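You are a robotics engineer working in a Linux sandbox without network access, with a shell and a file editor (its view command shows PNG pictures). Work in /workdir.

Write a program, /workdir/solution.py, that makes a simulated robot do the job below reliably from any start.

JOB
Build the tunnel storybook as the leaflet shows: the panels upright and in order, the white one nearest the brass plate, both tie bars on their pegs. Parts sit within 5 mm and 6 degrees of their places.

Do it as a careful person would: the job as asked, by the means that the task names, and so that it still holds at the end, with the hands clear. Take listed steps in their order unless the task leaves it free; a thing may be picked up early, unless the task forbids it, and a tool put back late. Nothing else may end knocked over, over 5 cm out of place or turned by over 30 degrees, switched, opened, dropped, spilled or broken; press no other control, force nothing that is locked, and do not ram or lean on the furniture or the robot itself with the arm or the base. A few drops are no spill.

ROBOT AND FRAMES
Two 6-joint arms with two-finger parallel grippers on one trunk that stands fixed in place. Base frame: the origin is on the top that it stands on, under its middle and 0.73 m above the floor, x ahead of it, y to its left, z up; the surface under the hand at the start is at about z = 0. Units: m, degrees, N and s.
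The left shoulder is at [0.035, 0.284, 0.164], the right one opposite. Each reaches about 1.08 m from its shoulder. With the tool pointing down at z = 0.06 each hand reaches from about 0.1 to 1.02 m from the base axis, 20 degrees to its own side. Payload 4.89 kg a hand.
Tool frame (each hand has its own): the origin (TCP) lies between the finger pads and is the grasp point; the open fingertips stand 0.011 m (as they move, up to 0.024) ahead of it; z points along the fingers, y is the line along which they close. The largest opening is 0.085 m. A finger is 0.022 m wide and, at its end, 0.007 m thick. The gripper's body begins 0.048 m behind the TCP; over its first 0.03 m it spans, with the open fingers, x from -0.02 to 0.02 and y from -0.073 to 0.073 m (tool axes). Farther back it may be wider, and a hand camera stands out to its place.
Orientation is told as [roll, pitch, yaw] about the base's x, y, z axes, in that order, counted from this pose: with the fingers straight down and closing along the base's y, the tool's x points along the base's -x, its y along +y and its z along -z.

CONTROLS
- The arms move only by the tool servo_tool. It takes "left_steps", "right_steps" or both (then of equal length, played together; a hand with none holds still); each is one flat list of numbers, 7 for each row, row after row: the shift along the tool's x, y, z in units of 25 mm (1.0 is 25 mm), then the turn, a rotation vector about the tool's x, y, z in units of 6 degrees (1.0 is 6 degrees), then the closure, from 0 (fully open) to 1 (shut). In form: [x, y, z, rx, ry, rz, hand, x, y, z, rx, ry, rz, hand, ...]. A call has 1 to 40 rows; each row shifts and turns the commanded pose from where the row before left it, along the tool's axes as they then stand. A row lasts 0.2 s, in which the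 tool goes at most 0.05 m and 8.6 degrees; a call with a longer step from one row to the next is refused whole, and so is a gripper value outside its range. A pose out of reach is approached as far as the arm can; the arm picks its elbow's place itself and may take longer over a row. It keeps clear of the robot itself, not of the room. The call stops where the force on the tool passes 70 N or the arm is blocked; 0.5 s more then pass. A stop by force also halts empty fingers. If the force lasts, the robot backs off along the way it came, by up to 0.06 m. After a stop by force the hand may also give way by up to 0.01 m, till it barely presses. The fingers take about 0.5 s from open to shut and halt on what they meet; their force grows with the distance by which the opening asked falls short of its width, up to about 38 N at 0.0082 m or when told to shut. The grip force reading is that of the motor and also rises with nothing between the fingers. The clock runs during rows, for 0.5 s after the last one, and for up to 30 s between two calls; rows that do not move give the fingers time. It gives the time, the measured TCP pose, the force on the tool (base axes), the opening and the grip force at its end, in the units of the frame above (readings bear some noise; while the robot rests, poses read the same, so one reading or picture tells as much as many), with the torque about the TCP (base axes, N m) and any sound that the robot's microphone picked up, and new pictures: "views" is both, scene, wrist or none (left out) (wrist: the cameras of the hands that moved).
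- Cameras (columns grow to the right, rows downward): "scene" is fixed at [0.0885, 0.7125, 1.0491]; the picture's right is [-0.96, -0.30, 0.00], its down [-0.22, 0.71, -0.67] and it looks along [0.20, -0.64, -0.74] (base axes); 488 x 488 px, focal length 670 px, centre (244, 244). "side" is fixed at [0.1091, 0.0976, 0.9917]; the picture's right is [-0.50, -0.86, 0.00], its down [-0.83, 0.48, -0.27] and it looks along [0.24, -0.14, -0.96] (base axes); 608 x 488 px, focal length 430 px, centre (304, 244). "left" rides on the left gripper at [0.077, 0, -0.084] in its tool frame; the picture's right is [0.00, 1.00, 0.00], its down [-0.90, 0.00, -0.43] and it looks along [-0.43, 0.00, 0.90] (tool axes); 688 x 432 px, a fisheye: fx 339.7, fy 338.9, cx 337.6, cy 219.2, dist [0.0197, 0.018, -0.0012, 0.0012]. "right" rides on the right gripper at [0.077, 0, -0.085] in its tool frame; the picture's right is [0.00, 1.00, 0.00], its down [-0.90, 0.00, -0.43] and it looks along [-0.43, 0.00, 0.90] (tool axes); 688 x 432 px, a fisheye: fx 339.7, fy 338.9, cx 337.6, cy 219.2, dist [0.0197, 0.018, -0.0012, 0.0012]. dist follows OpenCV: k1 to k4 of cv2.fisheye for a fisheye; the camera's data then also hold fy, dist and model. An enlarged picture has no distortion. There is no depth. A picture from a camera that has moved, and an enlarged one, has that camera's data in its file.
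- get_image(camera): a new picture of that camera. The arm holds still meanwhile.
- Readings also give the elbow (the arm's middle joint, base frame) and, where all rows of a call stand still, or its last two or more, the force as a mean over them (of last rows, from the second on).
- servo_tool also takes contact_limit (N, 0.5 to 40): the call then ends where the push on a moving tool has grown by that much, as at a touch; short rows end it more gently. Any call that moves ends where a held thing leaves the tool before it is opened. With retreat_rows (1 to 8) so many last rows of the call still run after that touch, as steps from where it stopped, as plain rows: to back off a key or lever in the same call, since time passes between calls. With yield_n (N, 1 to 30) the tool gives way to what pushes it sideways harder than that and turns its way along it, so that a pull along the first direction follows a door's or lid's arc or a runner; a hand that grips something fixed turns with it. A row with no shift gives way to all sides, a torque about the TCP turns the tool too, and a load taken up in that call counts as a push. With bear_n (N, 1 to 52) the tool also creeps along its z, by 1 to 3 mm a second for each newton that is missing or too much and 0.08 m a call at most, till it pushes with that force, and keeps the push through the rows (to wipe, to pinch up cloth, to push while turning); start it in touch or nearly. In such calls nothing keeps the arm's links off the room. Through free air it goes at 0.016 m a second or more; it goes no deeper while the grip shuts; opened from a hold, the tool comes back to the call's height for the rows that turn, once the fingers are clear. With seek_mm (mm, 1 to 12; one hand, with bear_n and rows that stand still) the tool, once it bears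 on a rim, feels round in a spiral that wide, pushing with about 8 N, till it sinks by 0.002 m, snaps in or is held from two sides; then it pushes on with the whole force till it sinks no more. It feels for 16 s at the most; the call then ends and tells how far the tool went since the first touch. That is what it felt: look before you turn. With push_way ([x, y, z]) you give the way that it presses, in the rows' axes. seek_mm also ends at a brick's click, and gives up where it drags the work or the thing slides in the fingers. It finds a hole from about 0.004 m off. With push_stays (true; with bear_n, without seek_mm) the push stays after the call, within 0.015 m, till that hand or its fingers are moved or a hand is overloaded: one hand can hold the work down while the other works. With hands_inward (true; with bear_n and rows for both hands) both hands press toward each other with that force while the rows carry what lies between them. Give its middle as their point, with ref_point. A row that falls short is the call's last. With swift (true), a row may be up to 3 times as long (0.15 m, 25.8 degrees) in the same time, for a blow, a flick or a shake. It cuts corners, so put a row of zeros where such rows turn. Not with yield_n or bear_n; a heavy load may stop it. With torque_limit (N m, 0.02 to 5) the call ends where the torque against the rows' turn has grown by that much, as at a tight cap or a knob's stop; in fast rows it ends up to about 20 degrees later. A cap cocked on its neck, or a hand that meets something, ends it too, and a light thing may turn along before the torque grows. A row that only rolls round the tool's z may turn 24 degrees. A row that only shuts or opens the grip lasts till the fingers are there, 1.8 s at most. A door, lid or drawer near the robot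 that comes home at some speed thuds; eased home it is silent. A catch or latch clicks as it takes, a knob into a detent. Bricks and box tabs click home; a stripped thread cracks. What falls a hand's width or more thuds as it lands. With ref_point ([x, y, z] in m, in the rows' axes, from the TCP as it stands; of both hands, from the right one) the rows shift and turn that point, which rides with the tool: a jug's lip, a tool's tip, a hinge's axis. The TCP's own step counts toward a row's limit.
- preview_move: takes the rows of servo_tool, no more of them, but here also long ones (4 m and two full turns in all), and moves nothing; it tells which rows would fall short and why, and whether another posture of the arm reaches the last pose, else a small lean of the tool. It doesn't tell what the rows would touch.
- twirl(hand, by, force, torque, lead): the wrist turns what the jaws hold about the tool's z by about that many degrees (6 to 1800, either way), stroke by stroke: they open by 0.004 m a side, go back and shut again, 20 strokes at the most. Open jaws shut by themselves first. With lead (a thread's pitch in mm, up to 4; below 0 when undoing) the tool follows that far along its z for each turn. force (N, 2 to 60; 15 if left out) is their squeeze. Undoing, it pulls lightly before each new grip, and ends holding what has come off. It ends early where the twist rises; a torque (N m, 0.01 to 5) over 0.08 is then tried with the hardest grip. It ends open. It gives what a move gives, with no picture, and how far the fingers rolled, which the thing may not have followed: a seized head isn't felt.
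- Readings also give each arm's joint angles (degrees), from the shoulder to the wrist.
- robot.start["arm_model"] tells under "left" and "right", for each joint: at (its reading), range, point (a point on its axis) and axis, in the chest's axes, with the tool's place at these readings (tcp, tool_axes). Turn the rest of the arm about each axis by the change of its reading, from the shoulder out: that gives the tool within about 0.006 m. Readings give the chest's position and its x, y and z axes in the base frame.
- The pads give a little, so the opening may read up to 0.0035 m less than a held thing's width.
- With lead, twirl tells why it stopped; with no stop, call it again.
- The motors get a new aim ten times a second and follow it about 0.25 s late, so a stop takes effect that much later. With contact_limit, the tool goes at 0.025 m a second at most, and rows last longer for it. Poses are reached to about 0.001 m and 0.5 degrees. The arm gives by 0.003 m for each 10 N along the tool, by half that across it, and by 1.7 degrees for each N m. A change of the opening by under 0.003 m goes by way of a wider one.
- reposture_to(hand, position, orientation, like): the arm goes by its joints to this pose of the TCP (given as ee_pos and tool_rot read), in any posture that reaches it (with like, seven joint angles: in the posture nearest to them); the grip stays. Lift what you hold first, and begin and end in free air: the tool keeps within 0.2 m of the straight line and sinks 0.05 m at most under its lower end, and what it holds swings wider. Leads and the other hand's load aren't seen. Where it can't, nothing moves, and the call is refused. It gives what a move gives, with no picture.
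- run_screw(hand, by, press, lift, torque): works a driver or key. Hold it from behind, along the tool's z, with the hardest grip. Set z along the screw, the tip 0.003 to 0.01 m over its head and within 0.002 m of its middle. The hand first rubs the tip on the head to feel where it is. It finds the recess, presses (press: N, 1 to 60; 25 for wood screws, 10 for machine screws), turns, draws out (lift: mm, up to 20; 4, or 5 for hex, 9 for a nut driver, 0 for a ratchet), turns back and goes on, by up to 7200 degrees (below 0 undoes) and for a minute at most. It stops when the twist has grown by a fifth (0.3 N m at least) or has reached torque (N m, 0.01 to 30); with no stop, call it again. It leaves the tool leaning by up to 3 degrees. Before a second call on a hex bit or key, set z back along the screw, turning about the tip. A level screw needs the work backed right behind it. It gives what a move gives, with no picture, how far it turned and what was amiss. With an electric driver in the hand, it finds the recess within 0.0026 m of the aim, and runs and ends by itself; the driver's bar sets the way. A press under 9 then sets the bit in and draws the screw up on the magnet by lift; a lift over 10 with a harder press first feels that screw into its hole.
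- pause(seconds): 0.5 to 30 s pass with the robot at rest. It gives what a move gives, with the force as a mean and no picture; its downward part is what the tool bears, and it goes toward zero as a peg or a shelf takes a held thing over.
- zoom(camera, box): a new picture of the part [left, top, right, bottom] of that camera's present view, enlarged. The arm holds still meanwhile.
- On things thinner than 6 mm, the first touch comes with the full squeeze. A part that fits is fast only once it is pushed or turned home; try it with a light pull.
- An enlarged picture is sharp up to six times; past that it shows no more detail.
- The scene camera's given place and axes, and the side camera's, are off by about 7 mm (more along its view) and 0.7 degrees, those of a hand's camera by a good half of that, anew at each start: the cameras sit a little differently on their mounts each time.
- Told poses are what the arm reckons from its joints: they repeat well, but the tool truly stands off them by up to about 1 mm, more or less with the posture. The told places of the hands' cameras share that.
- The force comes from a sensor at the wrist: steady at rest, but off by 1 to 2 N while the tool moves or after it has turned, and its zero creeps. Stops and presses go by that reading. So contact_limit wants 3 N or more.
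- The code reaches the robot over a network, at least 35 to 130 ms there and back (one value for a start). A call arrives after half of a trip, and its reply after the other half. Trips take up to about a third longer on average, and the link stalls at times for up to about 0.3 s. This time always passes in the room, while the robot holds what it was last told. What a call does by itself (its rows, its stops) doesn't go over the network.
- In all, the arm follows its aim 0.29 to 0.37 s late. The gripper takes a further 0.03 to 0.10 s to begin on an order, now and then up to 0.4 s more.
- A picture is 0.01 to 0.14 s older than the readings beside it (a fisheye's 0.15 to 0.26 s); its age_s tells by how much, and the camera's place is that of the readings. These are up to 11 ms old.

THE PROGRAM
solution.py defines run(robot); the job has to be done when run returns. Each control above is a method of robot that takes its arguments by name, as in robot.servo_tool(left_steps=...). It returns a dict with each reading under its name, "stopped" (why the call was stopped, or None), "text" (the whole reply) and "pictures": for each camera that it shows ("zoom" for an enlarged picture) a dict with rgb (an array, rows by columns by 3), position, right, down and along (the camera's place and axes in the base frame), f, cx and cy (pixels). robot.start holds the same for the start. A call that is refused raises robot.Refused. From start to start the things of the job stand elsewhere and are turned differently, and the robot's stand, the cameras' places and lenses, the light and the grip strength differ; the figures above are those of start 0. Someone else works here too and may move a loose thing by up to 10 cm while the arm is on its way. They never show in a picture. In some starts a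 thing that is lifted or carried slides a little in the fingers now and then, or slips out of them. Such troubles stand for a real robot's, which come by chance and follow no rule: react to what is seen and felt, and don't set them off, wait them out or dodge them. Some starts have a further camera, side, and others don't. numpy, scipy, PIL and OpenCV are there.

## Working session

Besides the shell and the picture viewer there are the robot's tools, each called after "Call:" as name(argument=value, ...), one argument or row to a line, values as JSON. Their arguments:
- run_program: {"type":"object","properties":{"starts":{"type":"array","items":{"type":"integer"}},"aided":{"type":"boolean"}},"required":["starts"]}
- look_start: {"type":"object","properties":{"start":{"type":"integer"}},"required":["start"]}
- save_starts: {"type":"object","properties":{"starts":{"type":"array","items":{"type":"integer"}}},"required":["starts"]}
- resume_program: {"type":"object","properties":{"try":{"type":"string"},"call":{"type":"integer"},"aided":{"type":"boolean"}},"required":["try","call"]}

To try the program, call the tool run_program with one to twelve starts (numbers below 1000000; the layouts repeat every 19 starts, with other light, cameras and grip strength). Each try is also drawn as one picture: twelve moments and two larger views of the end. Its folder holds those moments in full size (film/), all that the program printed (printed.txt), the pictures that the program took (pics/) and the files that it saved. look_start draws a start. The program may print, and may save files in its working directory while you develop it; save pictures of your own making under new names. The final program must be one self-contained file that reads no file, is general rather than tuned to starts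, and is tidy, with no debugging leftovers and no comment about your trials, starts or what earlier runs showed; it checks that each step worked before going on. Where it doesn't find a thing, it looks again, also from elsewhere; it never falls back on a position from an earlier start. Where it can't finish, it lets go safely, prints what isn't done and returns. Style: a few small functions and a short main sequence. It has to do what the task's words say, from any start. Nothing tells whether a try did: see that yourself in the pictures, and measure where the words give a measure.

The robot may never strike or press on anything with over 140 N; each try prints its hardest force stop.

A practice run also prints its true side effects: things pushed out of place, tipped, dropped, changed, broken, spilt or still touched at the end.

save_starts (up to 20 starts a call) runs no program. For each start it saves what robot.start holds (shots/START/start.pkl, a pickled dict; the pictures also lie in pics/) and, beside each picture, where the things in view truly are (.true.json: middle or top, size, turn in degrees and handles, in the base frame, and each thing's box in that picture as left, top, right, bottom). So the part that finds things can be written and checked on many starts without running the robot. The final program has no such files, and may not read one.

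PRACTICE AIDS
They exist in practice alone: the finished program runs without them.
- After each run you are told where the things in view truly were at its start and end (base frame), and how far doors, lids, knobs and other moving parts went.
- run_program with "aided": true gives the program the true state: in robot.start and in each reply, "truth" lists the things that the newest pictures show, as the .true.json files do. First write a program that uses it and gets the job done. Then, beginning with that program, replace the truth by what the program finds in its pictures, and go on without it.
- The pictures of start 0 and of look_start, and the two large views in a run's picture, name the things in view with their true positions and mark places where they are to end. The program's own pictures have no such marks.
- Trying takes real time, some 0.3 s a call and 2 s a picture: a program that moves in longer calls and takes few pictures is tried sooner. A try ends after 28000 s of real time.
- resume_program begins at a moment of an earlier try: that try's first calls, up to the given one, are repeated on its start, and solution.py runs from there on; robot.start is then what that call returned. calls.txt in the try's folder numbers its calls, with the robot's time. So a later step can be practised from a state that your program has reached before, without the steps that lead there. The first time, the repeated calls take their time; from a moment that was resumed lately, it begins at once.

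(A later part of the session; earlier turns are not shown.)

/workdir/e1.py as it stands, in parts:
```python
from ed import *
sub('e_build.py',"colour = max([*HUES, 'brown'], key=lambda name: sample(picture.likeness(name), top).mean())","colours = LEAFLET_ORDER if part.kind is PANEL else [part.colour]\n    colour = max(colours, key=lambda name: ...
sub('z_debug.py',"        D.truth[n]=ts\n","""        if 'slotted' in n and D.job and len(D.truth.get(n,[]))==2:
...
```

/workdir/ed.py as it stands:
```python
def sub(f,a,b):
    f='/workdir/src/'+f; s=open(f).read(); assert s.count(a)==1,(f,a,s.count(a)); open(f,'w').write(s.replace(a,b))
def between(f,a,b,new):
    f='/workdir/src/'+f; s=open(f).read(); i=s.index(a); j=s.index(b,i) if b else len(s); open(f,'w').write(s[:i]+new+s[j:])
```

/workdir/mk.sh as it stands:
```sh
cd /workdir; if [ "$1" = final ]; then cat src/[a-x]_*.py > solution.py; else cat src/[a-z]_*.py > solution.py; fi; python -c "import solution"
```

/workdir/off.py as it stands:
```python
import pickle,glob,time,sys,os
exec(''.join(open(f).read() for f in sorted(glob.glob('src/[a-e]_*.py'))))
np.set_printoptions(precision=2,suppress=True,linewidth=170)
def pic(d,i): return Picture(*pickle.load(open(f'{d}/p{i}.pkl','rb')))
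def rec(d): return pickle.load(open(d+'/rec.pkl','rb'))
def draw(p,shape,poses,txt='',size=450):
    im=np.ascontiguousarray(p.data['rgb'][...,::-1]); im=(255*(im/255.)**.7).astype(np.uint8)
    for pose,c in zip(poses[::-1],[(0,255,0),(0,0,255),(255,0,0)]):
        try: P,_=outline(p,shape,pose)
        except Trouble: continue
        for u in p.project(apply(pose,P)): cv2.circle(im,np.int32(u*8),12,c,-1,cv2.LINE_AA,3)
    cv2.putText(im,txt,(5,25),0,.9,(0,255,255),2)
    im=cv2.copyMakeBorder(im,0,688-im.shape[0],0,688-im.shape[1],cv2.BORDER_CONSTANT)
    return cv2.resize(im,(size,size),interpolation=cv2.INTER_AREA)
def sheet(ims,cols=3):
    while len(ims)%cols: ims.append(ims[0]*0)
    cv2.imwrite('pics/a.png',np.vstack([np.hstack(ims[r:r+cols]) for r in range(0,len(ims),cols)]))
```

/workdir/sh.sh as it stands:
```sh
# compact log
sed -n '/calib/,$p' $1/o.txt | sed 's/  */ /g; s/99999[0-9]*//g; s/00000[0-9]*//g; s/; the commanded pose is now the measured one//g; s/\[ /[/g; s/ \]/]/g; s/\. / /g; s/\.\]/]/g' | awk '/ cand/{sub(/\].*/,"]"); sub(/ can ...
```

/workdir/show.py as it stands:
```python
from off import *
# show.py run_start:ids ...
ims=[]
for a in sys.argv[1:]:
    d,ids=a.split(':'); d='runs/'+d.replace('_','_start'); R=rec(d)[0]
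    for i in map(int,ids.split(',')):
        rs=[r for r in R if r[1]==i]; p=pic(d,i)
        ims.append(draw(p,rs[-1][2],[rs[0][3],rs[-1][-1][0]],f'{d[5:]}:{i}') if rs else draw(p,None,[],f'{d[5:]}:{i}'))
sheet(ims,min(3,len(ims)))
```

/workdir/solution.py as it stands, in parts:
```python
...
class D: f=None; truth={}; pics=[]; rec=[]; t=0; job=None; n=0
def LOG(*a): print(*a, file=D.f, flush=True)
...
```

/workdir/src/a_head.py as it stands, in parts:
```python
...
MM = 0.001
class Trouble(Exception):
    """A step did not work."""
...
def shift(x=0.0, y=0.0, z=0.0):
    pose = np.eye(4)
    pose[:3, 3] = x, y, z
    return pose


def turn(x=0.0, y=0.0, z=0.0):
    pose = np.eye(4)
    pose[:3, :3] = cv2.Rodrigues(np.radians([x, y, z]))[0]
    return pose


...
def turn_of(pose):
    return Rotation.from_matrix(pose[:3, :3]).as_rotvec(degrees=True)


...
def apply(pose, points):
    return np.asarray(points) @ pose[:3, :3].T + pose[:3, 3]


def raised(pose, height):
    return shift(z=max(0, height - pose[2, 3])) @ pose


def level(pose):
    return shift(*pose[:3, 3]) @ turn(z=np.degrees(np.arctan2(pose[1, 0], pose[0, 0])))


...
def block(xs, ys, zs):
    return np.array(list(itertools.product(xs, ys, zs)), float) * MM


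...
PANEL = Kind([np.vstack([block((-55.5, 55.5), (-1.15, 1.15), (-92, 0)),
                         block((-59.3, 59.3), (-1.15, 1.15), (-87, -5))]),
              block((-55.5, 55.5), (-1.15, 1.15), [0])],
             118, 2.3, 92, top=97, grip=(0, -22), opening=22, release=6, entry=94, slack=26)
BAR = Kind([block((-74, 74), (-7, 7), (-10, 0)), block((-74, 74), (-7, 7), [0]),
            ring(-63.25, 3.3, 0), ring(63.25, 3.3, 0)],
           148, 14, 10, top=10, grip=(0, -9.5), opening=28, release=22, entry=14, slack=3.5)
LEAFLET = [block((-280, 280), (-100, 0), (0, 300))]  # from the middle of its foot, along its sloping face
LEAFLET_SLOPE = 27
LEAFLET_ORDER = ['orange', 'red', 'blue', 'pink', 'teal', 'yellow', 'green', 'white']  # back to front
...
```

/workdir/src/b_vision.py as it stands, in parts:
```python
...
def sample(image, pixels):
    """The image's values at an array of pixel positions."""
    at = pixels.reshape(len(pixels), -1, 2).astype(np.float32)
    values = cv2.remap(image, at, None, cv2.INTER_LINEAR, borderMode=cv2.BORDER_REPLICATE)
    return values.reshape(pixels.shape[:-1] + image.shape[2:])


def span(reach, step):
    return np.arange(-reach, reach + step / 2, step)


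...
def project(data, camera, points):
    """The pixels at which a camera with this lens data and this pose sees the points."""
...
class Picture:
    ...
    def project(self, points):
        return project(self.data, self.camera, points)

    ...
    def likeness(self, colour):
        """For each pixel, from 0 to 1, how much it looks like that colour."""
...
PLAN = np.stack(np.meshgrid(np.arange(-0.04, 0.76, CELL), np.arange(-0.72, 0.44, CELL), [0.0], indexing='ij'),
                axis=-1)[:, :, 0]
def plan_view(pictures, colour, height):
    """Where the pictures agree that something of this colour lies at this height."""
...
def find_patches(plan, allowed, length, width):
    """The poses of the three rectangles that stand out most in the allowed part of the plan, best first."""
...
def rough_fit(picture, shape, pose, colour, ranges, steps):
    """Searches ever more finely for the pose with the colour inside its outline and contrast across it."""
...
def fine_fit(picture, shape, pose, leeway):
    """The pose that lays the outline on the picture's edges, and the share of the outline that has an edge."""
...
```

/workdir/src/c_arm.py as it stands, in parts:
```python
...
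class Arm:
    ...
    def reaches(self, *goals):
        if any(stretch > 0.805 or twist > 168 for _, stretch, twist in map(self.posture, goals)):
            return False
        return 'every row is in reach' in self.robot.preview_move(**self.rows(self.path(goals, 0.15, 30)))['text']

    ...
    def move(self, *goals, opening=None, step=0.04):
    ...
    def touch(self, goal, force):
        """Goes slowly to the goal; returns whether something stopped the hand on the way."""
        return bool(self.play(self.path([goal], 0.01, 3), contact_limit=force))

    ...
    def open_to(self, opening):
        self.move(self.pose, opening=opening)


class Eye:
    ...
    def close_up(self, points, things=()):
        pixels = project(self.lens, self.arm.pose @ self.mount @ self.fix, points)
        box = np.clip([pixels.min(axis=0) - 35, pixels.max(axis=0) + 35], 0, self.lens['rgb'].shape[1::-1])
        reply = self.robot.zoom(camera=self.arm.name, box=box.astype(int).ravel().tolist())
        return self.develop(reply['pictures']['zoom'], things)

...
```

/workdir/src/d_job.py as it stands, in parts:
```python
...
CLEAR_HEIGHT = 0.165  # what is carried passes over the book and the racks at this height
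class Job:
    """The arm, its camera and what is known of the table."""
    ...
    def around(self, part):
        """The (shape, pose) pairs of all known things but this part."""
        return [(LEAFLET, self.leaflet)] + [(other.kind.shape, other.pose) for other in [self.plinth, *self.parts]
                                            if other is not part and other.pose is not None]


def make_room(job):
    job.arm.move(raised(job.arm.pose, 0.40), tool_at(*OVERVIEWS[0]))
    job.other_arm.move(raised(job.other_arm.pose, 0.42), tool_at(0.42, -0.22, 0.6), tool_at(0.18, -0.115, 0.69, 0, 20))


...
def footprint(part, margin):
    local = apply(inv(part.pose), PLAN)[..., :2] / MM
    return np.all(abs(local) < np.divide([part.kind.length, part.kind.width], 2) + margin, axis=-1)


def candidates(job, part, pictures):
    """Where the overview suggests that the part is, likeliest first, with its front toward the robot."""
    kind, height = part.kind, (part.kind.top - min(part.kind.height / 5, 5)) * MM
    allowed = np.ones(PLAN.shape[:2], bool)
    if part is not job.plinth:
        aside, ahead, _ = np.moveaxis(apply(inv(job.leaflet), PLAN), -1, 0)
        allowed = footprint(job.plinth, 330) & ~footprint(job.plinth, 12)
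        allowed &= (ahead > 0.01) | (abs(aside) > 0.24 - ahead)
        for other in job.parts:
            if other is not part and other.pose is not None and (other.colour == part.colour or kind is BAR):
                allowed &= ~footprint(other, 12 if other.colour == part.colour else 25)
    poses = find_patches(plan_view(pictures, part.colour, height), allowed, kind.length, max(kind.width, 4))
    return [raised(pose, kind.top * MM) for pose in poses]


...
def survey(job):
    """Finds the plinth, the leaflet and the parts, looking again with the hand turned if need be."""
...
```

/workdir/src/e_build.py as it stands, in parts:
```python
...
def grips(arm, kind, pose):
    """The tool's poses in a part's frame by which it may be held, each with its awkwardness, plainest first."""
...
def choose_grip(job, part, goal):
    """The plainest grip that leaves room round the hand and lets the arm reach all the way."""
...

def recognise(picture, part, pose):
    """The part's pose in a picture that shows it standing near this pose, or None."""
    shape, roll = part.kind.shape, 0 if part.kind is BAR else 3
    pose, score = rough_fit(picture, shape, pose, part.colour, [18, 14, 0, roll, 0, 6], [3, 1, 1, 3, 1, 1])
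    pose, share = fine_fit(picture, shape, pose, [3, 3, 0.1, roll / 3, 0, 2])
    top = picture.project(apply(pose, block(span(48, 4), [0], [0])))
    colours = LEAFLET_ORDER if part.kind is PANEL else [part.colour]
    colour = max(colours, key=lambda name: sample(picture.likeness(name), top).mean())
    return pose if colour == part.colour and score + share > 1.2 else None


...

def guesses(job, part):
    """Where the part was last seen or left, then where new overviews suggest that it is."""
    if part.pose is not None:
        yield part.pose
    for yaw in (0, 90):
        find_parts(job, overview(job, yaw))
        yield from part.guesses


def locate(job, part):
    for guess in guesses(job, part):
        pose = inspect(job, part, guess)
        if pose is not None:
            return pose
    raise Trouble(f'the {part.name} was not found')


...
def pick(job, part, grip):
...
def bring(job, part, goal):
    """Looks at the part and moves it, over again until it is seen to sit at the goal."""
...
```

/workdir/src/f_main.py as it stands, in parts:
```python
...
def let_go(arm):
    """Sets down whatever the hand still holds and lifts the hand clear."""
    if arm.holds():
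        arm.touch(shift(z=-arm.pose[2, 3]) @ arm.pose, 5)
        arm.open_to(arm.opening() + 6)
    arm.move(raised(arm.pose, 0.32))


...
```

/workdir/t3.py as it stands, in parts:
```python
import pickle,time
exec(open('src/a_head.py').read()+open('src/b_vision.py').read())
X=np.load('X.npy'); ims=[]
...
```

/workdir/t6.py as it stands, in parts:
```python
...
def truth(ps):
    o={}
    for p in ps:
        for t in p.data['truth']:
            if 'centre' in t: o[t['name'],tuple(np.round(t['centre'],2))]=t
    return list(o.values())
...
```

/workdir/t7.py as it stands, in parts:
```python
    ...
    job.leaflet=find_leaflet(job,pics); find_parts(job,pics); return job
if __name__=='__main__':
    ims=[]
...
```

View /workdir/pics/a.png

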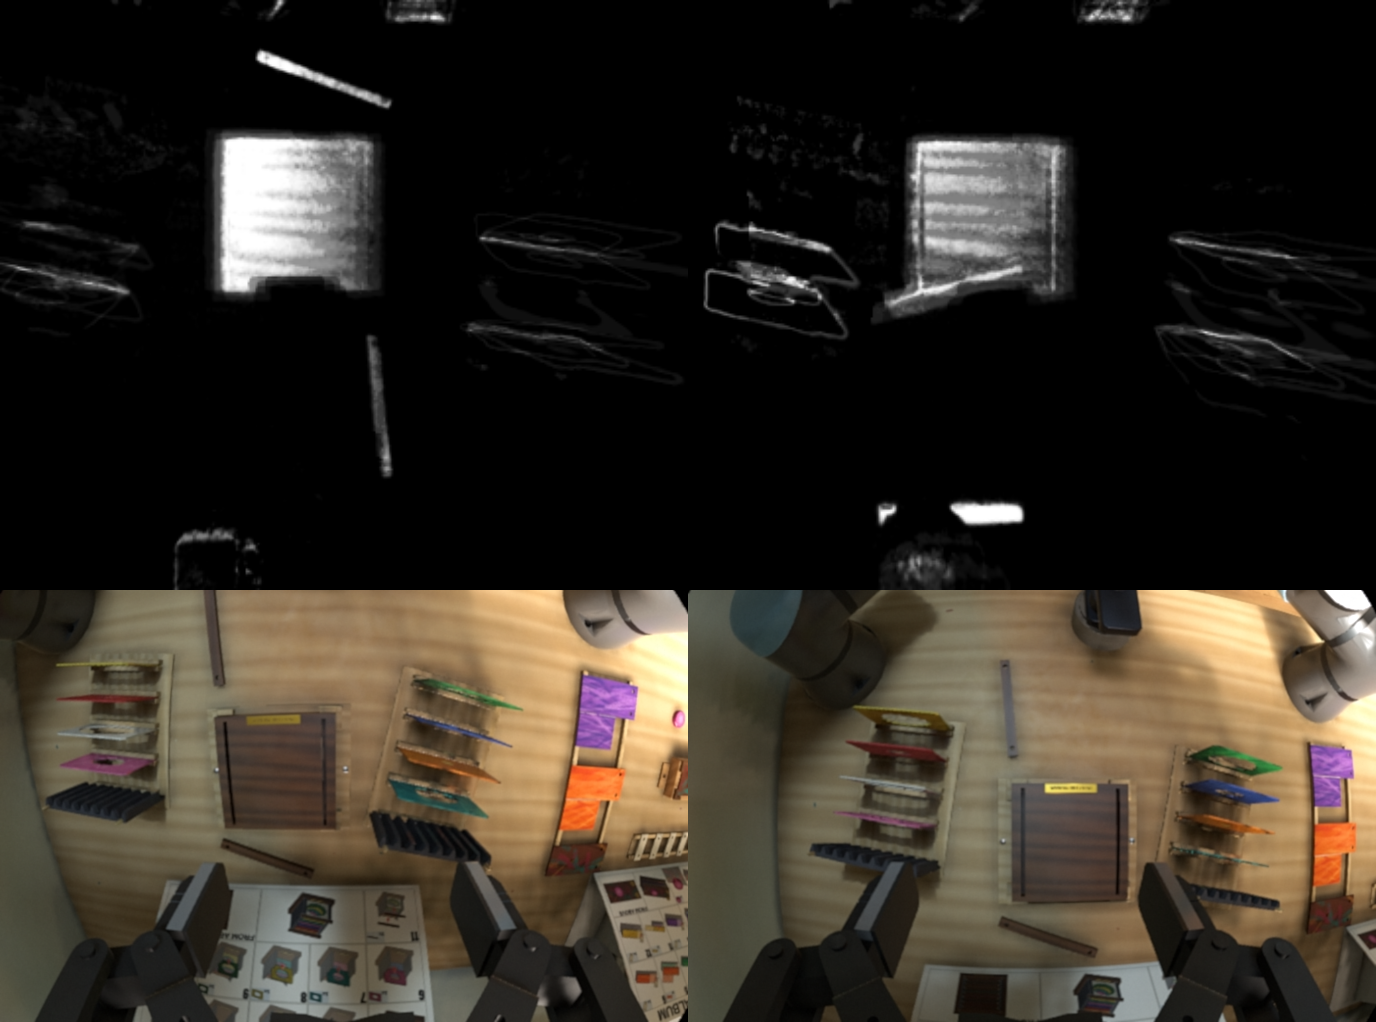

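```bash
cd /workdir; cat > sc2.py <<'E'
import glob,re,sys
rows=[];held=[]
for d in sorted(sum((glob.glob(f'runs/{r}_*') for r in sys.argv[1:]),[])):
    for l in open(d+'/o.txt'):
        w=l.split()
        if not w: continue
        if w[0]=='rough': r=(w[1],w[2],float(w[3]))
        if w[0]=='fine': f=float(w[2])
        if w[0]=='seen': rows.append((round(r[2]+f,2),d[5:].replace('start',''),r[0],r[1],r[2],f,'None' in l))
        if w[0]=='held': held.append((round(r[2]+f,2),d[5:].replace('start',''),r[0],r[1],r[2],f))
rows.sort(); print(len(rows))
print('lowest accepted',*[r[:6] for r in rows if not r[6]][:14],sep='\n'); print('highest rejected',*[r[:6] for r in rows if r[6]][-6:],sep='\n'); print('held',*sorted(held)[:5],sep='\n')
E
python sc2.py 016 017 024 028
```

```text
996
lowest accepted
(1.05, '016_9', '231', 'brown', 0.51, 0.54)
(1.12, '016_9', '267', 'brown', 0.47, 0.65)
(1.13, '016_9', '240', 'brown', 0.49, 0.64)
(1.13, '016_9', '258', 'brown', 0.46, 0.67)
(1.15, '016_9', '249', 'brown', 0.49, 0.66)
(1.22, '028_52', '70', 'black', 0.53, 0.69)
(1.26, '017_13', '252', 'white', 0.52, 0.74)
(1.28, '017_21', '88', 'black', 0.5, 0.78)
(1.3, '028_47', '203', 'white', 0.44, 0.86)
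(1.3, '028_47', '259', 'brown', 0.58, 0.72)
(1.31, '017_21', '203', 'white', 0.48, 0.83)
(1.31, '028_47', '88', 'black', 0.47, 0.84)
(1.32, '016_1', '88', 'black', 0.56, 0.76)
(1.32, '024_23', '73', 'black', 0.59, 0.73)
highest rejected
(0.76, '017_18', '167', 'teal', 0.36, 0.4)
(0.76, '017_18', '189', 'teal', 0.37, 0.39)
(0.78, '024_22', '146', 'black', 0.31, 0.47)
(0.96, '024_22', '164', 'black', 0.4, 0.56)
(1.31, '017_13', '118', 'orange', 0.53, 0.78)
(1.31, '017_13', '96', 'orange', 0.53, 0.78)
held
(1.26, '017_13', '252', 'white', 0.52, 0.74)
(1.3, '028_47', '203', 'white', 0.44, 0.86)
(1.31, '017_21', '203', 'white', 0.48, 0.83)
(1.32, '028_49', '83', 'black', 0.62, 0.7)
(1.33, '028_46', '203', 'white', 0.61, 0.72)
```

```bash
cd /workdir; for d in 017_start13 024_start27; do grep "orange" runs/$d/o.txt | sed 's/  */ /g' | cut -c1-150; done; python show.py 017_13:96,252 028_52:70 028_47:203,259 016_9:240
```

```text
 cand orange panel [-2.8 1.1 0. 2. 0. ]
# 90 orange panel
 rough 93 orange 0.55 [ 1.5 0.3 0. -2.2 -0. -1.2]
 rough 96 orange 0.53 [ 2.3 0.3 0. -2.3 -0. -1.7]
 cand orange panel [-7.3 0.6 0. 2. 0. ]
 rough 115 orange 0.52 [ 6. 0.2 0. -2.2 -0. -1.2]
 rough 118 orange 0.53 [ 6. 1. 0. -2.3 -0. -1.5]
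 cand orange panel [-0.9 0.4 0. 2. 0. ] [ -2.1 -16.1 0. -1. 0. ]
 rough 137 orange 0.55 [-0.8 0.7 0. -2.3 -0. -1.5]
 rough 140 orange 0.51 [-0. -0.8 0. -0.8 -0. -1.5]
 rough 153 orange 0.69 [ 0.8 -1.7 0. 0. 0. 0. ]
 cand orange panel [-268. 265. 0. -6. 0.] [-1.7 3.2 0. 0. 0. ] [-364. 267. 0. -6. 0.]
# 88 orange panel
 rough 91 orange 0.04 [-10.5 7. 0. -5.2 0. -2.2]
 rough 96 orange 0.03 [-10.5 6.7 0. -5.2 0. -2.5]
 cand orange panel [-271. 265. 0. -6. 0.] [-2.7 3.3 0. 0. 0. ] [-367. 267. 0. -6. 0.]
 rough 115 orange 0.04 [-9. 9. 0. -5.2 0. -0.2]
 rough 120 orange 0.04 [-9. 9.2 0. -5.2 0. 0. ]
 rough 123 orange 0.59 [ 1.5 -2.7 0. -0.8 -0. 0.3]
 rough 136 orange 0.74 [-0.8 -0.3 0. 0. 0. -0.2]
```

View /workdir/pics/a.png

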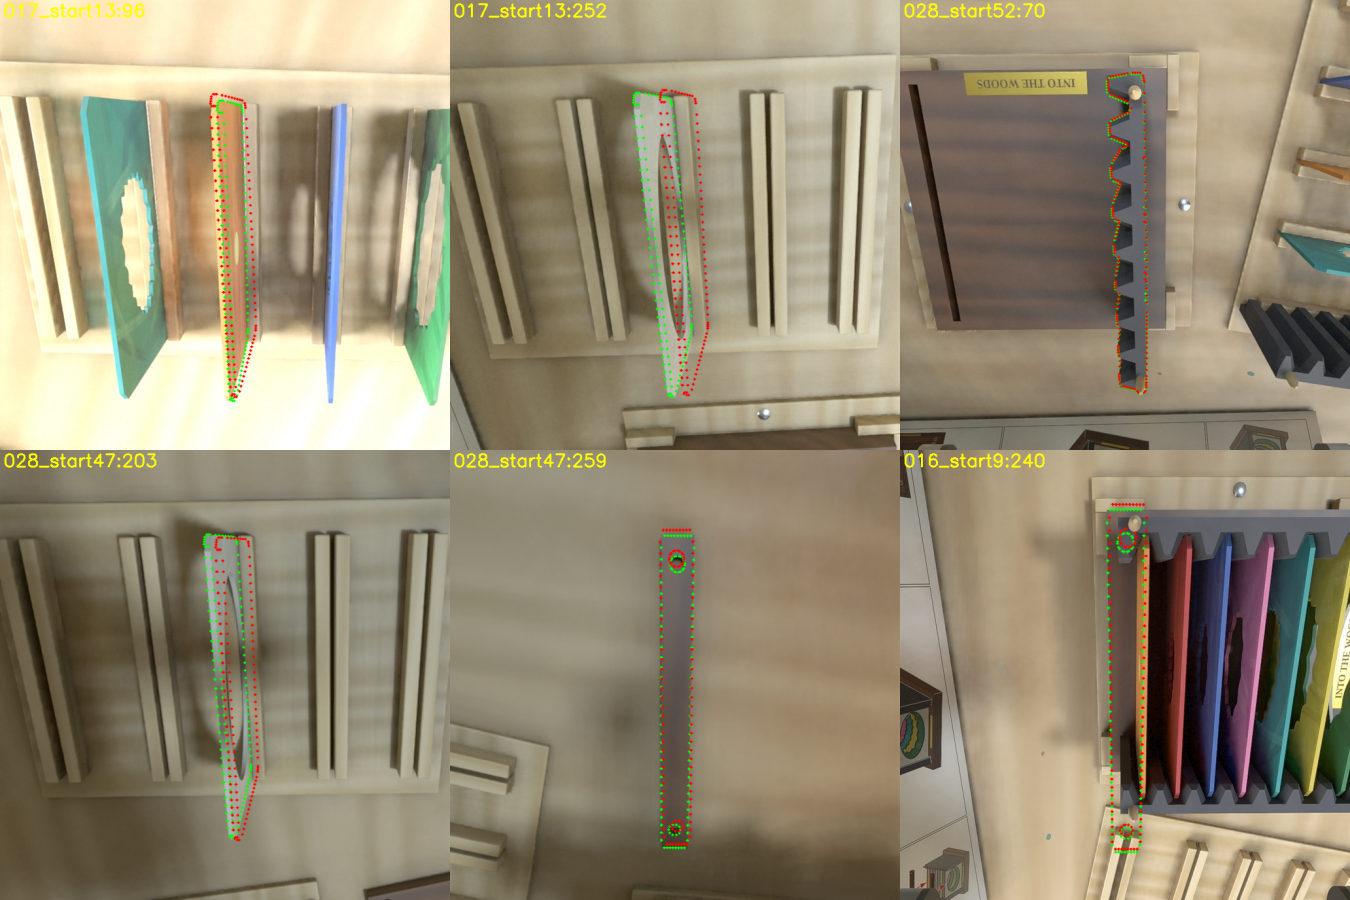

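```bash
cd /workdir; nproc; cat > t11.py <<'E'
from off import *
from multiprocessing import Pool
S={'top':block(span(48,4),[0],[0]),'strip':block(span(48,4),[1],[-4,-8]),'top+strip':block(span(48,4),[1],[0,-4,-8]),'ends':block([-52,52],[1],range(-70,0,5)),
   'all':block(span(52,4),[1],range(-70,0,5)),'upper':block(span(52,4),[0],range(-20,1,4)),'frame':np.vstack([block(span(48,4),[0],[0,-5,-10]),block([-52,-48,48,52],[1],range(-70,0,5))])}
def f(d):
    cv2.setNumThreads(1); R=rec(d)[0]; out=[]
    for a,b in zip(R,R[1:]):
        if a[0]=='rough' and a[4] in LEAFLET_ORDER and b[0]=='fine' and a[-1][1]+b[-1][1]>1.15:
            p=pic(d,a[1]); L={n:p.likeness(n) for n in LEAFLET_ORDER}; row={}
            for k,pts in S.items():
                px=p.project(apply(b[-1][0],pts)); v={n:float(sample(L[n],px).mean()) for n in L}; t=v.pop(a[4]); o=max(v,key=v.get); row[k]=(round(t-v[o],2),round(t,2),o)
            out.append((d[5:].replace('start',''),a[1],a[4],row))
    return out
if __name__=='__main__':
    ds=sorted(sum((glob.glob(f'runs/{r}_*') for r in ('016','017','024','028')),[]))
    rows=sum(Pool(4).map(f,ds),[]); print(len(rows))
    for k in S: print(k,*[f'{r[0]}:{r[1]} {r[2]} {r[3][k]}' for r in sorted(rows,key=lambda r:r[3][k])[:7]],sep=' | ')
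E
OMP_NUM_THREADS=1 python t11.py
```

```text
2
598
top | 017_13:96 orange (0.13, 0.13, 'red') | 017_13:118 orange (0.13, 0.13, 'red') | 017_13:140 orange (0.13, 0.33, 'yellow') | 017_21:203 white (0.2, 0.31, 'blue') | 017_13:115 orange (0.26, 0.3, 'red') | 017_13:137 orange (0.26, 0.3, 'red') | 028_47:203 white (0.27, 0.38, 'blue')
strip | 024_27:123 orange (0.07, 0.11, 'red') | 016_7:125 red (0.08, 0.08, 'orange') | 017_21:203 white (0.08, 0.2, 'teal') | 017_13:118 orange (0.09, 0.1, 'red') | 017_13:96 orange (0.1, 0.1, 'red') | 017_21:216 white (0.1, 0.21, 'teal') | 024_28:196 green (0.17, 0.17, 'teal')
top+strip | 017_13:118 orange (0.09, 0.1, 'red') | 017_13:96 orange (0.11, 0.12, 'red') | 017_21:203 white (0.11, 0.22, 'teal') | 017_13:115 orange (0.17, 0.23, 'red') | 017_21:216 white (0.17, 0.27, 'teal') | 017_13:137 orange (0.19, 0.25, 'red') | 028_47:203 white (0.2, 0.28, 'teal')
ends | 016_10:198 white (-0.25, 0.06, 'blue') | 024_27:248 white (-0.22, 0.04, 'blue') | 016_7:243 white (-0.2, 0.11, 'blue') | 028_51:216 white (-0.18, 0.04, 'blue') | 024_32:216 white (-0.17, 0.12, 'blue') | 028_45:234 white (-0.16, 0.08, 'blue') | 016_1:216 white (-0.15, 0.08, 'blue')
all | 024_27:123 orange (0.04, 0.1, 'red') | 017_21:203 white (0.04, 0.15, 'teal') | 017_21:216 white (0.06, 0.16, 'blue') | 028_44:91 orange (0.08, 0.14, 'red') | 028_47:203 white (0.1, 0.17, 'teal') | 024_32:91 orange (0.12, 0.15, 'red') | 016_7:243 white (0.12, 0.29, 'blue')
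upper | 017_13:118 orange (0.13, 0.14, 'red') | 017_21:203 white (0.13, 0.24, 'teal') | 017_13:96 orange (0.14, 0.15, 'red') | 017_13:115 orange (0.23, 0.27, 'red') | 028_47:203 white (0.23, 0.3, 'teal') | 017_21:216 white (0.23, 0.31, 'teal') | 017_13:137 orange (0.24, 0.29, 'red')
frame | 017_21:203 white (0.14, 0.24, 'teal') | 017_13:118 orange (0.19, 0.19, 'red') | 017_13:96 orange (0.19, 0.2, 'red') | 017_21:216 white (0.19, 0.3, 'blue') | 028_47:203 white (0.25, 0.32, 'blue') | 017_13:115 orange (0.3, 0.33, 'red') | 024_28:212 white (0.3, 0.38, 'blue')
```

```bash
cd /workdir; python - <<'E'
from ed import *
between('d_job.py',"    kind, height = part.kind,","    return [raised(pose, kind.top",'''    kind, allowed = part.kind, True
    plan = plan_view(pictures, part.colour, (kind.top - min(kind.height / 5, 5)) * MM)
    if part is not job.plinth:
        aside, ahead, _ = np.moveaxis(apply(inv(job.leaflet), PLAN), -1, 0)
        allowed = footprint(job.plinth, 330) & ~footprint(job.plinth, 12)
        allowed &= (ahead > 0.01) | (abs(aside) > 0.24 - ahead)
    for other in job.parts:
        if other is not part and other.pose is not None:
            if other.colour == part.colour:
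                plan *= ~footprint(other, 8)
            elif kind is BAR:
                allowed &= ~footprint(other, 25)
    poses = find_patches(plan, allowed, kind.length, max(kind.width, 4))
''')
sub('e_build.py',"    return pose if colour == part.colour and score + share > 1.2 else None","    return pose if colour == part.colour and score + share > (1.2 if part.kind is BAR else 1.1) else None")
E
cat t6.py; cat > src/y_test.py <<'E'
def run(robot):
    job=Job(robot); arm=job.arm; make_room(job); survey(job)
    bar=min(job.parts[-2:],key=lambda b:b.pose[0,3]); spot=shift(.18,-.11,.01)@turn(z=90); bring(job,bar,spot)
    max(job.parts[-2:],key=lambda b:b.pose[0,3]).built=True
    def tr():
        t=min(D.truth['dark tie bar'],key=lambda t:norm(t['centre']-spot[:3,3])); return t['centre'],t['yaw'],t['tilt']
    try:
      for rep in range(4):
        for k in range(3):
            bar.pose=locate(job,bar); grip=choose_grip(job,bar,bar.pose); pick(job,bar,grip)
            P=shift(.17,-.11,.035)@turn(y=52+4*k)@turn(z=90*np.sign(bar.pose[1,0]))
            if not arm.reaches(raised(P,.2)@grip,P@grip): raise Trouble('reach')
            arm.move(raised(P,.2)@grip); arm.touch(P@grip,5); arm.open_to(30); arm.move(arm.pose@shift(z=-.02),raised(arm.pose,.25)); arm.move(raised(bar.pose@grip,.25))
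            LOG('stood',tr())
            if 60<tr()[2]<120: break
        spot=shift(x=.03*(-1)**rep)@spot
        bring(job,bar,spot); LOG('done',tr())
    except Trouble as e: LOG(e); let_go(arm)
E
sh mk.sh
```

```text
from t5 import *
import off
class J: pass
def truth(ps):
    o={}
    for p in ps:
        for t in p.data['truth']:
            if 'centre' in t: o[t['name'],tuple(np.round(t['centre'],2))]=t
    return list(o.values())
fp=off.find_patches; S=[]
def f2(plan,al,l,w):
    r=fp(plan,al,l,w); S.clear()
    for p in r:
        c=tuple(np.int32(np.round((p[:2,3]-PLAN[0,0,:2])/CELL))); y=turn_of(p)[2]; S.append((patch_mean(plan,l,w,y)-patch_mean(plan,l+24,w+24,y))[c]/(1-l*w/(l+24)/(w+24)))
    return r
off.find_patches=f2
for d in sum([sorted(glob.glob('runs/'+a)) for a in sys.argv[1:]],[]):
    ps,P,_=ov(d); th=truth(ps); j=J(); j.plinth=Part('p',PLINTH,'brown'); j.plinth.pose=P; j.parts=leaflet_parts(); j.leaflet=find_leaflet(j,ps)
    t=[t for t in th if 'storybook' in t['name']][0]; o=[str(difference(shift(*t['centre'][:2])@turn(z=t['yaw']+180),j.leaflet@turn(x=-27))[[0,1,5]].round())+'%.2f/%.2f'%(S+[0])[:2].__iter__().__reduce__()[1][0].__class__(S+[0])[:2].__class__.__call__ if 0 else str(difference(shift(*t['centre'][:2])@turn(z=t['yaw']+180),j.leaflet@turn(x=-27))[[0,1,5]].round())]
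    for part in j.parts:
        c=candidates(j,part,ps); part.pose=c[0] if c else None
        key='pleated' if part.kind is SIDE else 'tie' if part.kind is BAR else part.colour+' painted'; C=np.array([t['centre'][:2] for t in th if key in t['name']])
        ok=[norm(C-p[:2,3],axis=1).min()<.016 for p in c]
        o.append('%s:%s%d/%d'%(part.colour[:3],'' if ok and ok[0] else 'BAD',100*max([s for s,k in zip(S,ok) if k]+[0]),100*max([s for s,k in zip(S,ok) if not k]+[0])))
    print(d[-7:],' '.join(o))
```

Call:
run_program(
  starts=[51,56],
  aided=true,
)

```text
start 51: the program ran to its end; ended at 197 s after 97 calls; force stops 0; side effects: none; picture: runs/033_start51/film.png
truly, at the start (base frame, m): black pleated side middle [0.395, 0.168, 0.069], turned -161.0 degrees; black pleated side middle [0.513, -0.324, 0.069], turned 178.0 degrees; white painted panel middle [0.418, -0.32, 0.051], turned -92.0 degrees; green painted panel middle [0.221, 0.107, 0.051], turned -71.0 degrees; yellow painted panel middle [0.328, -0.317, 0.051], turned -92.0 degrees; teal painted panel middle [0.348, 0.152, 0.051], turned -71.0 degrees; pink painted panel middle [0.463, -0.322, 0.051], turned -92.0 degrees; blue painted panel middle [0.263, 0.122, 0.051], turned -71.0 degrees; red painted panel middle [0.373, -0.319, 0.051], turned -92.0 degrees; orange painted panel middle [0.306, 0.137, 0.051], turned -71.0 degrees; dark tie bar middle [0.137, -0.147, 0.005], turned -113.0 degrees; dark tie bar middle [0.533, -0.093, 0.005], turned -95.0 degrees; storybook leaflet middle [0.669, -0.139, 0.133], turned -88.0 degrees; slotted rack middle [0.426, -0.321, 0.01], turned -92.0 degrees; dark wooden plinth middle [0.39, -0.112, 0.019], turned -90.0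 degrees; brown front cover middle [0.54, 0.392, 0.014], turned -90.0 degrees
truly, at the end (base frame, m): black pleated side middle [0.395, 0.168, 0.069], turned -161.0 degrees; black pleated side middle [0.513, -0.324, 0.069], turned 178.0 degrees; white painted panel middle [0.418, -0.32, 0.051], turned -92.0 degrees; green painted panel middle [0.221, 0.107, 0.051], turned -71.0 degrees; yellow painted panel middle [0.328, -0.317, 0.051], turned -92.0 degrees; teal painted panel middle [0.348, 0.152, 0.051], turned -71.0 degrees; pink painted panel middle [0.463, -0.322, 0.051], turned -92.0 degrees; blue painted panel middle [0.263, 0.122, 0.051], turned -71.0 degrees; red painted panel middle [0.373, -0.319, 0.051], turned -92.0 degrees; orange painted panel middle [0.306, 0.137, 0.051], turned -71.0 degrees; dark tie bar middle [0.194, -0.148, 0.005], turned -90.0 degrees; dark tie bar middle [0.533, -0.093, 0.005], turned -95.0 degrees; dark wooden plinth middle [0.39, -0.112, 0.019], turned -90.0 degrees; slotted rack middle [0.313, 0.139, 0.01], turned -71.0 degrees
truly, parts that move: orange page flap turns from 180 (shut) to 0 (open) degrees: -0 at the start, -0 to -0 on the way, -0 at the end

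start 56: the program ran to its end; ended at 287 s after 141 calls; force stops 0; side effects: none; picture: runs/033_start56/film.png
truly, at the start (base frame, m): black pleated side middle [0.401, 0.079, 0.069], turned -178.0 degrees; black pleated side middle [0.473, -0.36, 0.069], turned 171.0 degrees; white painted panel middle [0.379, -0.345, 0.051], turned -99.0 degrees; green painted panel middle [0.216, 0.074, 0.051], turned -88.0 degrees; yellow painted panel middle [0.29, -0.331, 0.051], turned -99.0 degrees; teal painted panel middle [0.351, 0.078, 0.051], turned -88.0 degrees; pink painted panel middle [0.424, -0.352, 0.051], turned -99.0 degrees; blue painted panel middle [0.261, 0.075, 0.051], turned -88.0 degrees; red painted panel middle [0.335, -0.338, 0.051], turned -99.0 degrees; orange painted panel middle [0.306, 0.076, 0.051], turned -88.0 degrees; dark tie bar middle [0.114, -0.102, 0.005], turned 61.0 degrees; dark tie bar middle [0.516, -0.12, 0.005], turned -89.0 degrees; storybook leaflet middle [0.657, -0.034, 0.133], turned -86.0 degrees; slotted rack middle [0.387, -0.346, 0.01], turned -99.0 degrees; orange page flap middle [0.455, 0.37, 0.012], turned to -0.0 degrees (shut 180.0, open 0.0); brown front cover middle [0.54, 0.392, 0.014], turned -90.0 degrees
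truly, at the end (base frame, m): black pleated side middle [0.401, 0.079, 0.069], turned -178.0 degrees; black pleated side middle [0.473, -0.36, 0.069], turned 171.0 degrees; white painted panel middle [0.379, -0.345, 0.051], turned -99.0 degrees; green painted panel middle [0.216, 0.074, 0.051], turned -88.0 degrees; yellow painted panel middle [0.29, -0.331, 0.051], turned -99.0 degrees; teal painted panel middle [0.351, 0.078, 0.051], turned -88.0 degrees; pink painted panel middle [0.424, -0.352, 0.051], turned -99.0 degrees; blue painted panel middle [0.261, 0.075, 0.051], turned -88.0 degrees; red painted panel middle [0.335, -0.338, 0.051], turned -99.0 degrees; orange painted panel middle [0.306, 0.076, 0.051], turned -88.0 degrees; dark tie bar middle [0.13, -0.111, 0.007], turned 89.0 degrees; dark tie bar middle [0.516, -0.12, 0.005], turned -89.0 degrees; dark wooden plinth middle [0.39, -0.112, 0.019], turned -90.0 degrees; slotted rack middle [0.387, -0.346, 0.01], turned -99.0 degrees
truly, parts that move: orange page flap turns from 180 (shut) to 0 (open) degrees: -0 at the start, -0 to -0 on the way, -0 at the end
```

```bash
cd /workdir; for d in runs/033*; do sh sh.sh $d | tail -n +2 | sed 's/MOVED[^|]*|//g; s/grip [^|]*|//g; s/SLID[^|]*|//g; s/[a-z]* \(side\|panel\) \[[^;]*;//g' | cut -c1-900; done
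```

```text
# 34 back tie bar | r0.68 f0.94 seen 37 [0.6 1.2 0.1 0.1 0] |  r0.74 f0.94 held 45 [-0.6 0.5 0] err [-0.6 0.1 0.1 0 2] | touch 1 10.1 | r0.64 f0.91 seen 52 [0.8 0.1 0.1 -0.1 0] | r0.64 f0.92 seen 55 [0.8 0.1 0.1 -0.1 0] |   touch 0 0.3 | stood ([0.14, -0.111, 0.005], -89.0, 0) | r0.00 f0.00 r0.00 f0.00 seen 72 None |           back tie bar [1 -0 0 -1 0]; r0.62 f0.90 seen 91 [1.1 0 0.1 -0.3 0] |    ! 96 pick the fingers closed to 0 mm instead of 14 |the fingers closed to 0 mm instead of 14 |
END calls 97 t 196.6 real 260 cpu 72 |
# 34 back tie bar | r0.71 f0.98 seen 37 [1 0.2 0.1 -0.4 0] |  r0.69 f0.95 held 45 [-1.5 0.6 0] err [-0.2 -0.3 0.3 -0.2 0] | touch 1 10.4 | r0.68 f0.98 seen 52 [1.2 -0.5 0 -0.2 0] | r0.69 f0.98 seen 55 [1.3 -0.5 0.1 -0.2 0] |   touch 0 -0.1 | stood ([0.13, -0.111, 0.007], 89.0, 90) |
# 66 back tie bar | r0.00 f0.00 r0.00 f0.00 seen 72 None |           back tie bar [1 -0 -2 1 90]; r0.36 f0.42 r0.36 f0.43 seen 94 None | r0.10 f0.21 r0.13 f0.20 seen 100 None | r0.17 f0.25 r0.14 f0.18 seen 106 None |           back tie bar [1 -0 -2 1 90]; r0.37 f0.42 r0.37 f0.43 seen 128 None | r0.12 f0.20 r0.17 f0.24 seen 134 None | r0.04 f0.05 r0.05 f0.07 seen 140 None |the back tie bar was not found |
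END calls 141 t 287.0 real 384 cpu 101 |
```

```bash
cd /workdir; python - <<'E'
from ed import *
sub('a_head.py',"LEAFLET = [block(","BAR_ON_EDGE = [block((-74, 74), (-5, 5), (-10, 4)), block((-74, 74), (-5, 5), [4])]\nLEAFLET = [block(")
between('e_build.py',"def recognise(","def guesses(",'''def recognise(picture, part, shape, pose):
    """The part's pose in a picture that shows it standing near this pose, or None."""
    roll, least = (0, 1.2) if part.kind is BAR else (3, 1.1)
    pose, score = rough_fit(picture, shape, pose, part.colour, [18, 14, 0, roll, 0, 6], [3, 1, 1, 3, 1, 1])
    pose, share = fine_fit(picture, shape, pose, [3, 3, 0.1, roll / 3, 0, 2])
    top = picture.project(apply(pose, block(span(48, 4), [0], [0])))
    colours = LEAFLET_ORDER if part.kind is PANEL else [part.colour]
    colour = max(colours, key=lambda name: sample(picture.likeness(name), top).mean())
    return pose if colour == part.colour and score + share > least else None


def inspect(job, part, pose):
    """The part's pose from one or two close looks at where it should be, or None."""
    aim = level(pose) @ shift(y=0.035 if part.kind is PANEL else 0)  # a panel is seen a little from its front
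    views = (raised(aim @ turn(*turn_of(grip)) @ shift(-0.02, 0, -0.135), CLEAR_HEIGHT + 0.02)
             for _, grip in grips(job.arm, part.kind, aim))
    shapes = [BAR.shape, BAR_ON_EDGE] if pose[2, 3] < BAR.width * MM else [part.kind.shape]
    for view in itertools.islice(filter(job.arm.reaches, views), 2):
        job.arm.move(view, opening=85)
        picture = job.eye.close_up(apply(pose, np.vstack(part.kind.shape)), job.around(part))
        for shape in shapes:
            seen = recognise(picture, part, shape, level(pose))
            if seen is not None:
                return seen
    return None


''')
E
sed -i 's/bar.pose=locate(job,bar); grip=choose_grip(job,bar,bar.pose); pick(job,bar,grip)/bar.pose=locate(job,bar); grip=choose_grip(job,bar,bar.pose)\n            try: pick(job,bar,grip)\n            except Trouble: arm.move(raised(arm.pose,.19)); continue/; s/LOG(.stood.,tr())/LOG("stood",tr()); bar.pose=shift(*tr()[0][:2],.01)@turn(z=tr()[1])/' src/y_test.py; sh mk.sh; python t6.py '028_*' '024_*' 2>&1 | cut -c1-200
```

```text
Still running in the background as job /tmp/bash_jobs.1000/4c79dcd675aa (pid 6825).
```

Call:
run_program(
  starts=[51,56,49],
  aided=true,
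)

```text
start 51: the program ran to its end; ended at 582 s after 324 calls; force stops 0; side effects: none; picture: runs/034_start51/film.png
truly, at the start (base frame, m): black pleated side middle [0.395, 0.168, 0.069], turned -161.0 degrees; black pleated side middle [0.513, -0.324, 0.069], turned 178.0 degrees; white painted panel middle [0.418, -0.32, 0.051], turned -92.0 degrees; green painted panel middle [0.221, 0.107, 0.051], turned -71.0 degrees; yellow painted panel middle [0.328, -0.317, 0.051], turned -92.0 degrees; teal painted panel middle [0.348, 0.152, 0.051], turned -71.0 degrees; pink painted panel middle [0.463, -0.322, 0.051], turned -92.0 degrees; blue painted panel middle [0.263, 0.122, 0.051], turned -71.0 degrees; red painted panel middle [0.373, -0.319, 0.051], turned -92.0 degrees; orange painted panel middle [0.306, 0.137, 0.051], turned -71.0 degrees; dark tie bar middle [0.137, -0.147, 0.005], turned -113.0 degrees; dark tie bar middle [0.533, -0.093, 0.005], turned -95.0 degrees; storybook leaflet middle [0.669, -0.139, 0.133], turned -88.0 degrees; slotted rack middle [0.426, -0.321, 0.01], turned -92.0 degrees; dark wooden plinth middle [0.39, -0.112, 0.019], turned -90.0 degrees; brown front cover middle [0.54, 0.392, 0.014], turned -90.0 degrees
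truly, at the end (base frame, m): black pleated side middle [0.395, 0.168, 0.069], turned -161.0 degrees; black pleated side middle [0.513, -0.324, 0.069], turned 178.0 degrees; white painted panel middle [0.418, -0.32, 0.051], turned -92.0 degrees; green painted panel middle [0.221, 0.107, 0.051], turned -71.0 degrees; yellow painted panel middle [0.328, -0.317, 0.051], turned -92.0 degrees; teal painted panel middle [0.348, 0.152, 0.051], turned -71.0 degrees; pink painted panel middle [0.463, -0.322, 0.051], turned -92.0 degrees; blue painted panel middle [0.263, 0.122, 0.051], turned -71.0 degrees; red painted panel middle [0.373, -0.319, 0.051], turned -92.0 degrees; orange painted panel middle [0.306, 0.137, 0.051], turned -71.0 degrees; dark tie bar middle [0.082, -0.097, 0.005], turned -153.0 degrees; dark tie bar middle [0.261, -0.111, 0.005], turned 90.0 degrees; dark wooden plinth middle [0.39, -0.112, 0.019], turned -90.0 degrees; slotted rack middle [0.426, -0.321, 0.01], turned -92.0 degrees; slotted rack middle [0.313, 0.139, 0.01], turned -71.0 degrees
truly, parts that move: orange page flap turns from 180 (shut) to 0 (open) degrees: -0 at the start, -0 to -0 on the way, -0 at the end
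back tie bar: the fingers closed to 0 mm instead of 14
back tie bar: the fingers closed to 10 mm instead of 14
back tie bar: the fingers closed to 10 mm instead of 14
back tie bar: the fingers closed to 10 mm instead of 14
back tie bar: the fingers closed to 10 mm instead of 14
back tie bar: the fingers closed to 10 mm instead of 14
back tie bar: the fingers closed to 10 mm instead of 14
back tie bar: the fingers closed to 10 mm instead of 14

start 56: the program ran to its end; ended at 227 s after 125 calls; force stops 0; side effects: none; picture: runs/034_start56/film.png
truly, at the start (base frame, m): black pleated side middle [0.401, 0.079, 0.069], turned -178.0 degrees; black pleated side middle [0.473, -0.36, 0.069], turned 171.0 degrees; white painted panel middle [0.379, -0.345, 0.051], turned -99.0 degrees; green painted panel middle [0.216, 0.074, 0.051], turned -88.0 degrees; yellow painted panel middle [0.29, -0.331, 0.051], turned -99.0 degrees; teal painted panel middle [0.351, 0.078, 0.051], turned -88.0 degrees; pink painted panel middle [0.424, -0.352, 0.051], turned -99.0 degrees; blue painted panel middle [0.261, 0.075, 0.051], turned -88.0 degrees; red painted panel middle [0.335, -0.338, 0.051], turned -99.0 degrees; orange painted panel middle [0.306, 0.076, 0.051], turned -88.0 degrees; dark tie bar middle [0.114, -0.102, 0.005], turned 61.0 degrees; dark tie bar middle [0.516, -0.12, 0.005], turned -89.0 degrees; storybook leaflet middle [0.657, -0.034, 0.133], turned -86.0 degrees; slotted rack middle [0.387, -0.346, 0.01], turned -99.0 degrees; orange page flap middle [0.455, 0.37, 0.012], turned to -0.0 degrees (shut 180.0, open 0.0); brown front cover middle [0.54, 0.392, 0.014], turned -90.0 degrees
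truly, at the end (base frame, m): black pleated side middle [0.401, 0.079, 0.069], turned -178.0 degrees; black pleated side middle [0.473, -0.36, 0.069], turned 171.0 degrees; white painted panel middle [0.379, -0.345, 0.051], turned -99.0 degrees; green painted panel middle [0.216, 0.074, 0.051], turned -88.0 degrees; yellow painted panel middle [0.29, -0.331, 0.051], turned -99.0 degrees; teal painted panel middle [0.351, 0.078, 0.051], turned -88.0 degrees; pink painted panel middle [0.424, -0.352, 0.051], turned -99.0 degrees; blue painted panel middle [0.261, 0.075, 0.051], turned -88.0 degrees; red painted panel middle [0.335, -0.338, 0.051], turned -99.0 degrees; orange painted panel middle [0.306, 0.076, 0.051], turned -88.0 degrees; dark tie bar middle [0.215, -0.111, 0.007], turned 89.0 degrees; dark tie bar middle [0.516, -0.12, 0.005], turned -89.0 degrees; dark wooden plinth middle [0.39, -0.112, 0.019], turned -90.0 degrees; slotted rack middle [0.314, 0.076, 0.01], turned -88.0 degrees; slotted rack middle [0.387, -0.346, 0.01], turned -99.0 degrees
truly, parts that move: orange page flap turns from 180 (shut) to 0 (open) degrees: -0 at the start, -0 to -0 on the way, -0 at the end
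back tie bar: the fingers closed to 10 mm instead of 14
back tie bar: the fingers closed to 10 mm instead of 14
back tie bar: the fingers closed to 10 mm instead of 14
back tie bar: the fingers closed to 10 mm instead of 14
back tie bar: the fingers closed to 10 mm instead of 14

start 49: the program ran to its end; ended at 235 s after 125 calls; force stops 0; side effects: none; picture: runs/034_start49/film.png
truly, at the start (base frame, m): black pleated side middle [0.509, 0.082, 0.069], turned 171.0 degrees; black pleated side middle [0.484, -0.33, 0.069], turned -169.0 degrees; white painted panel middle [0.391, -0.347, 0.051], turned -79.0 degrees; green painted panel middle [0.326, 0.11, 0.051], turned -99.0 degrees; yellow painted panel middle [0.303, -0.364, 0.051], turned -79.0 degrees; teal painted panel middle [0.46, 0.089, 0.051], turned -99.0 degrees; pink painted panel middle [0.435, -0.339, 0.051], turned -79.0 degrees; blue painted panel middle [0.371, 0.103, 0.051], turned -99.0 degrees; red painted panel middle [0.347, -0.356, 0.051], turned -79.0 degrees; orange painted panel middle [0.415, 0.096, 0.051], turned -99.0 degrees; dark tie bar middle [0.197, -0.175, 0.005], turned 168.0 degrees; dark tie bar middle [0.513, -0.157, 0.005], turned -93.0 degrees; storybook leaflet middle [0.662, -0.157, 0.133], turned -91.0 degrees; dark wooden plinth middle [0.39, -0.112, 0.019], turned -90.0 degrees; slotted rack middle [0.423, 0.095, 0.01], turned -99.0 degrees; slotted rack middle [0.399, -0.346, 0.01], turned -79.0 degrees
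truly, at the end (base frame, m): black pleated side middle [0.509, 0.082, 0.069], turned 171.0 degrees; black pleated side middle [0.484, -0.33, 0.069], turned -169.0 degrees; white painted panel middle [0.391, -0.347, 0.051], turned -79.0 degrees; green painted panel middle [0.326, 0.11, 0.051], turned -99.0 degrees; yellow painted panel middle [0.303, -0.364, 0.051], turned -79.0 degrees; teal painted panel middle [0.46, 0.089, 0.051], turned -99.0 degrees; pink painted panel middle [0.435, -0.339, 0.051], turned -79.0 degrees; blue painted panel middle [0.371, 0.103, 0.051], turned -99.0 degrees; red painted panel middle [0.347, -0.356, 0.051], turned -79.0 degrees; orange painted panel middle [0.415, 0.096, 0.051], turned -99.0 degrees; dark tie bar middle [0.198, -0.109, 0.007], turned 91.0 degrees; dark tie bar middle [0.513, -0.157, 0.005], turned -93.0 degrees; dark wooden plinth middle [0.39, -0.112, 0.019], turned -90.0 degrees; slotted rack middle [0.399, -0.346, 0.01], turned -79.0 degrees; slotted rack middle [0.423, 0.095, 0.01], turned -99.0 degrees
truly, parts that move: orange page flap turns from 180 (shut) to 0 (open) degrees: -0 at the start, -0 to -0 on the way, -0 at the end
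back tie bar: the fingers closed to 10 mm instead of 14
back tie bar: the fingers closed to 10 mm instead of 14
back tie bar: the fingers closed to 10 mm instead of 14
back tie bar: the fingers closed to 10 mm instead of 14
back tie bar: the fingers closed to 10 mm instead of 14
```

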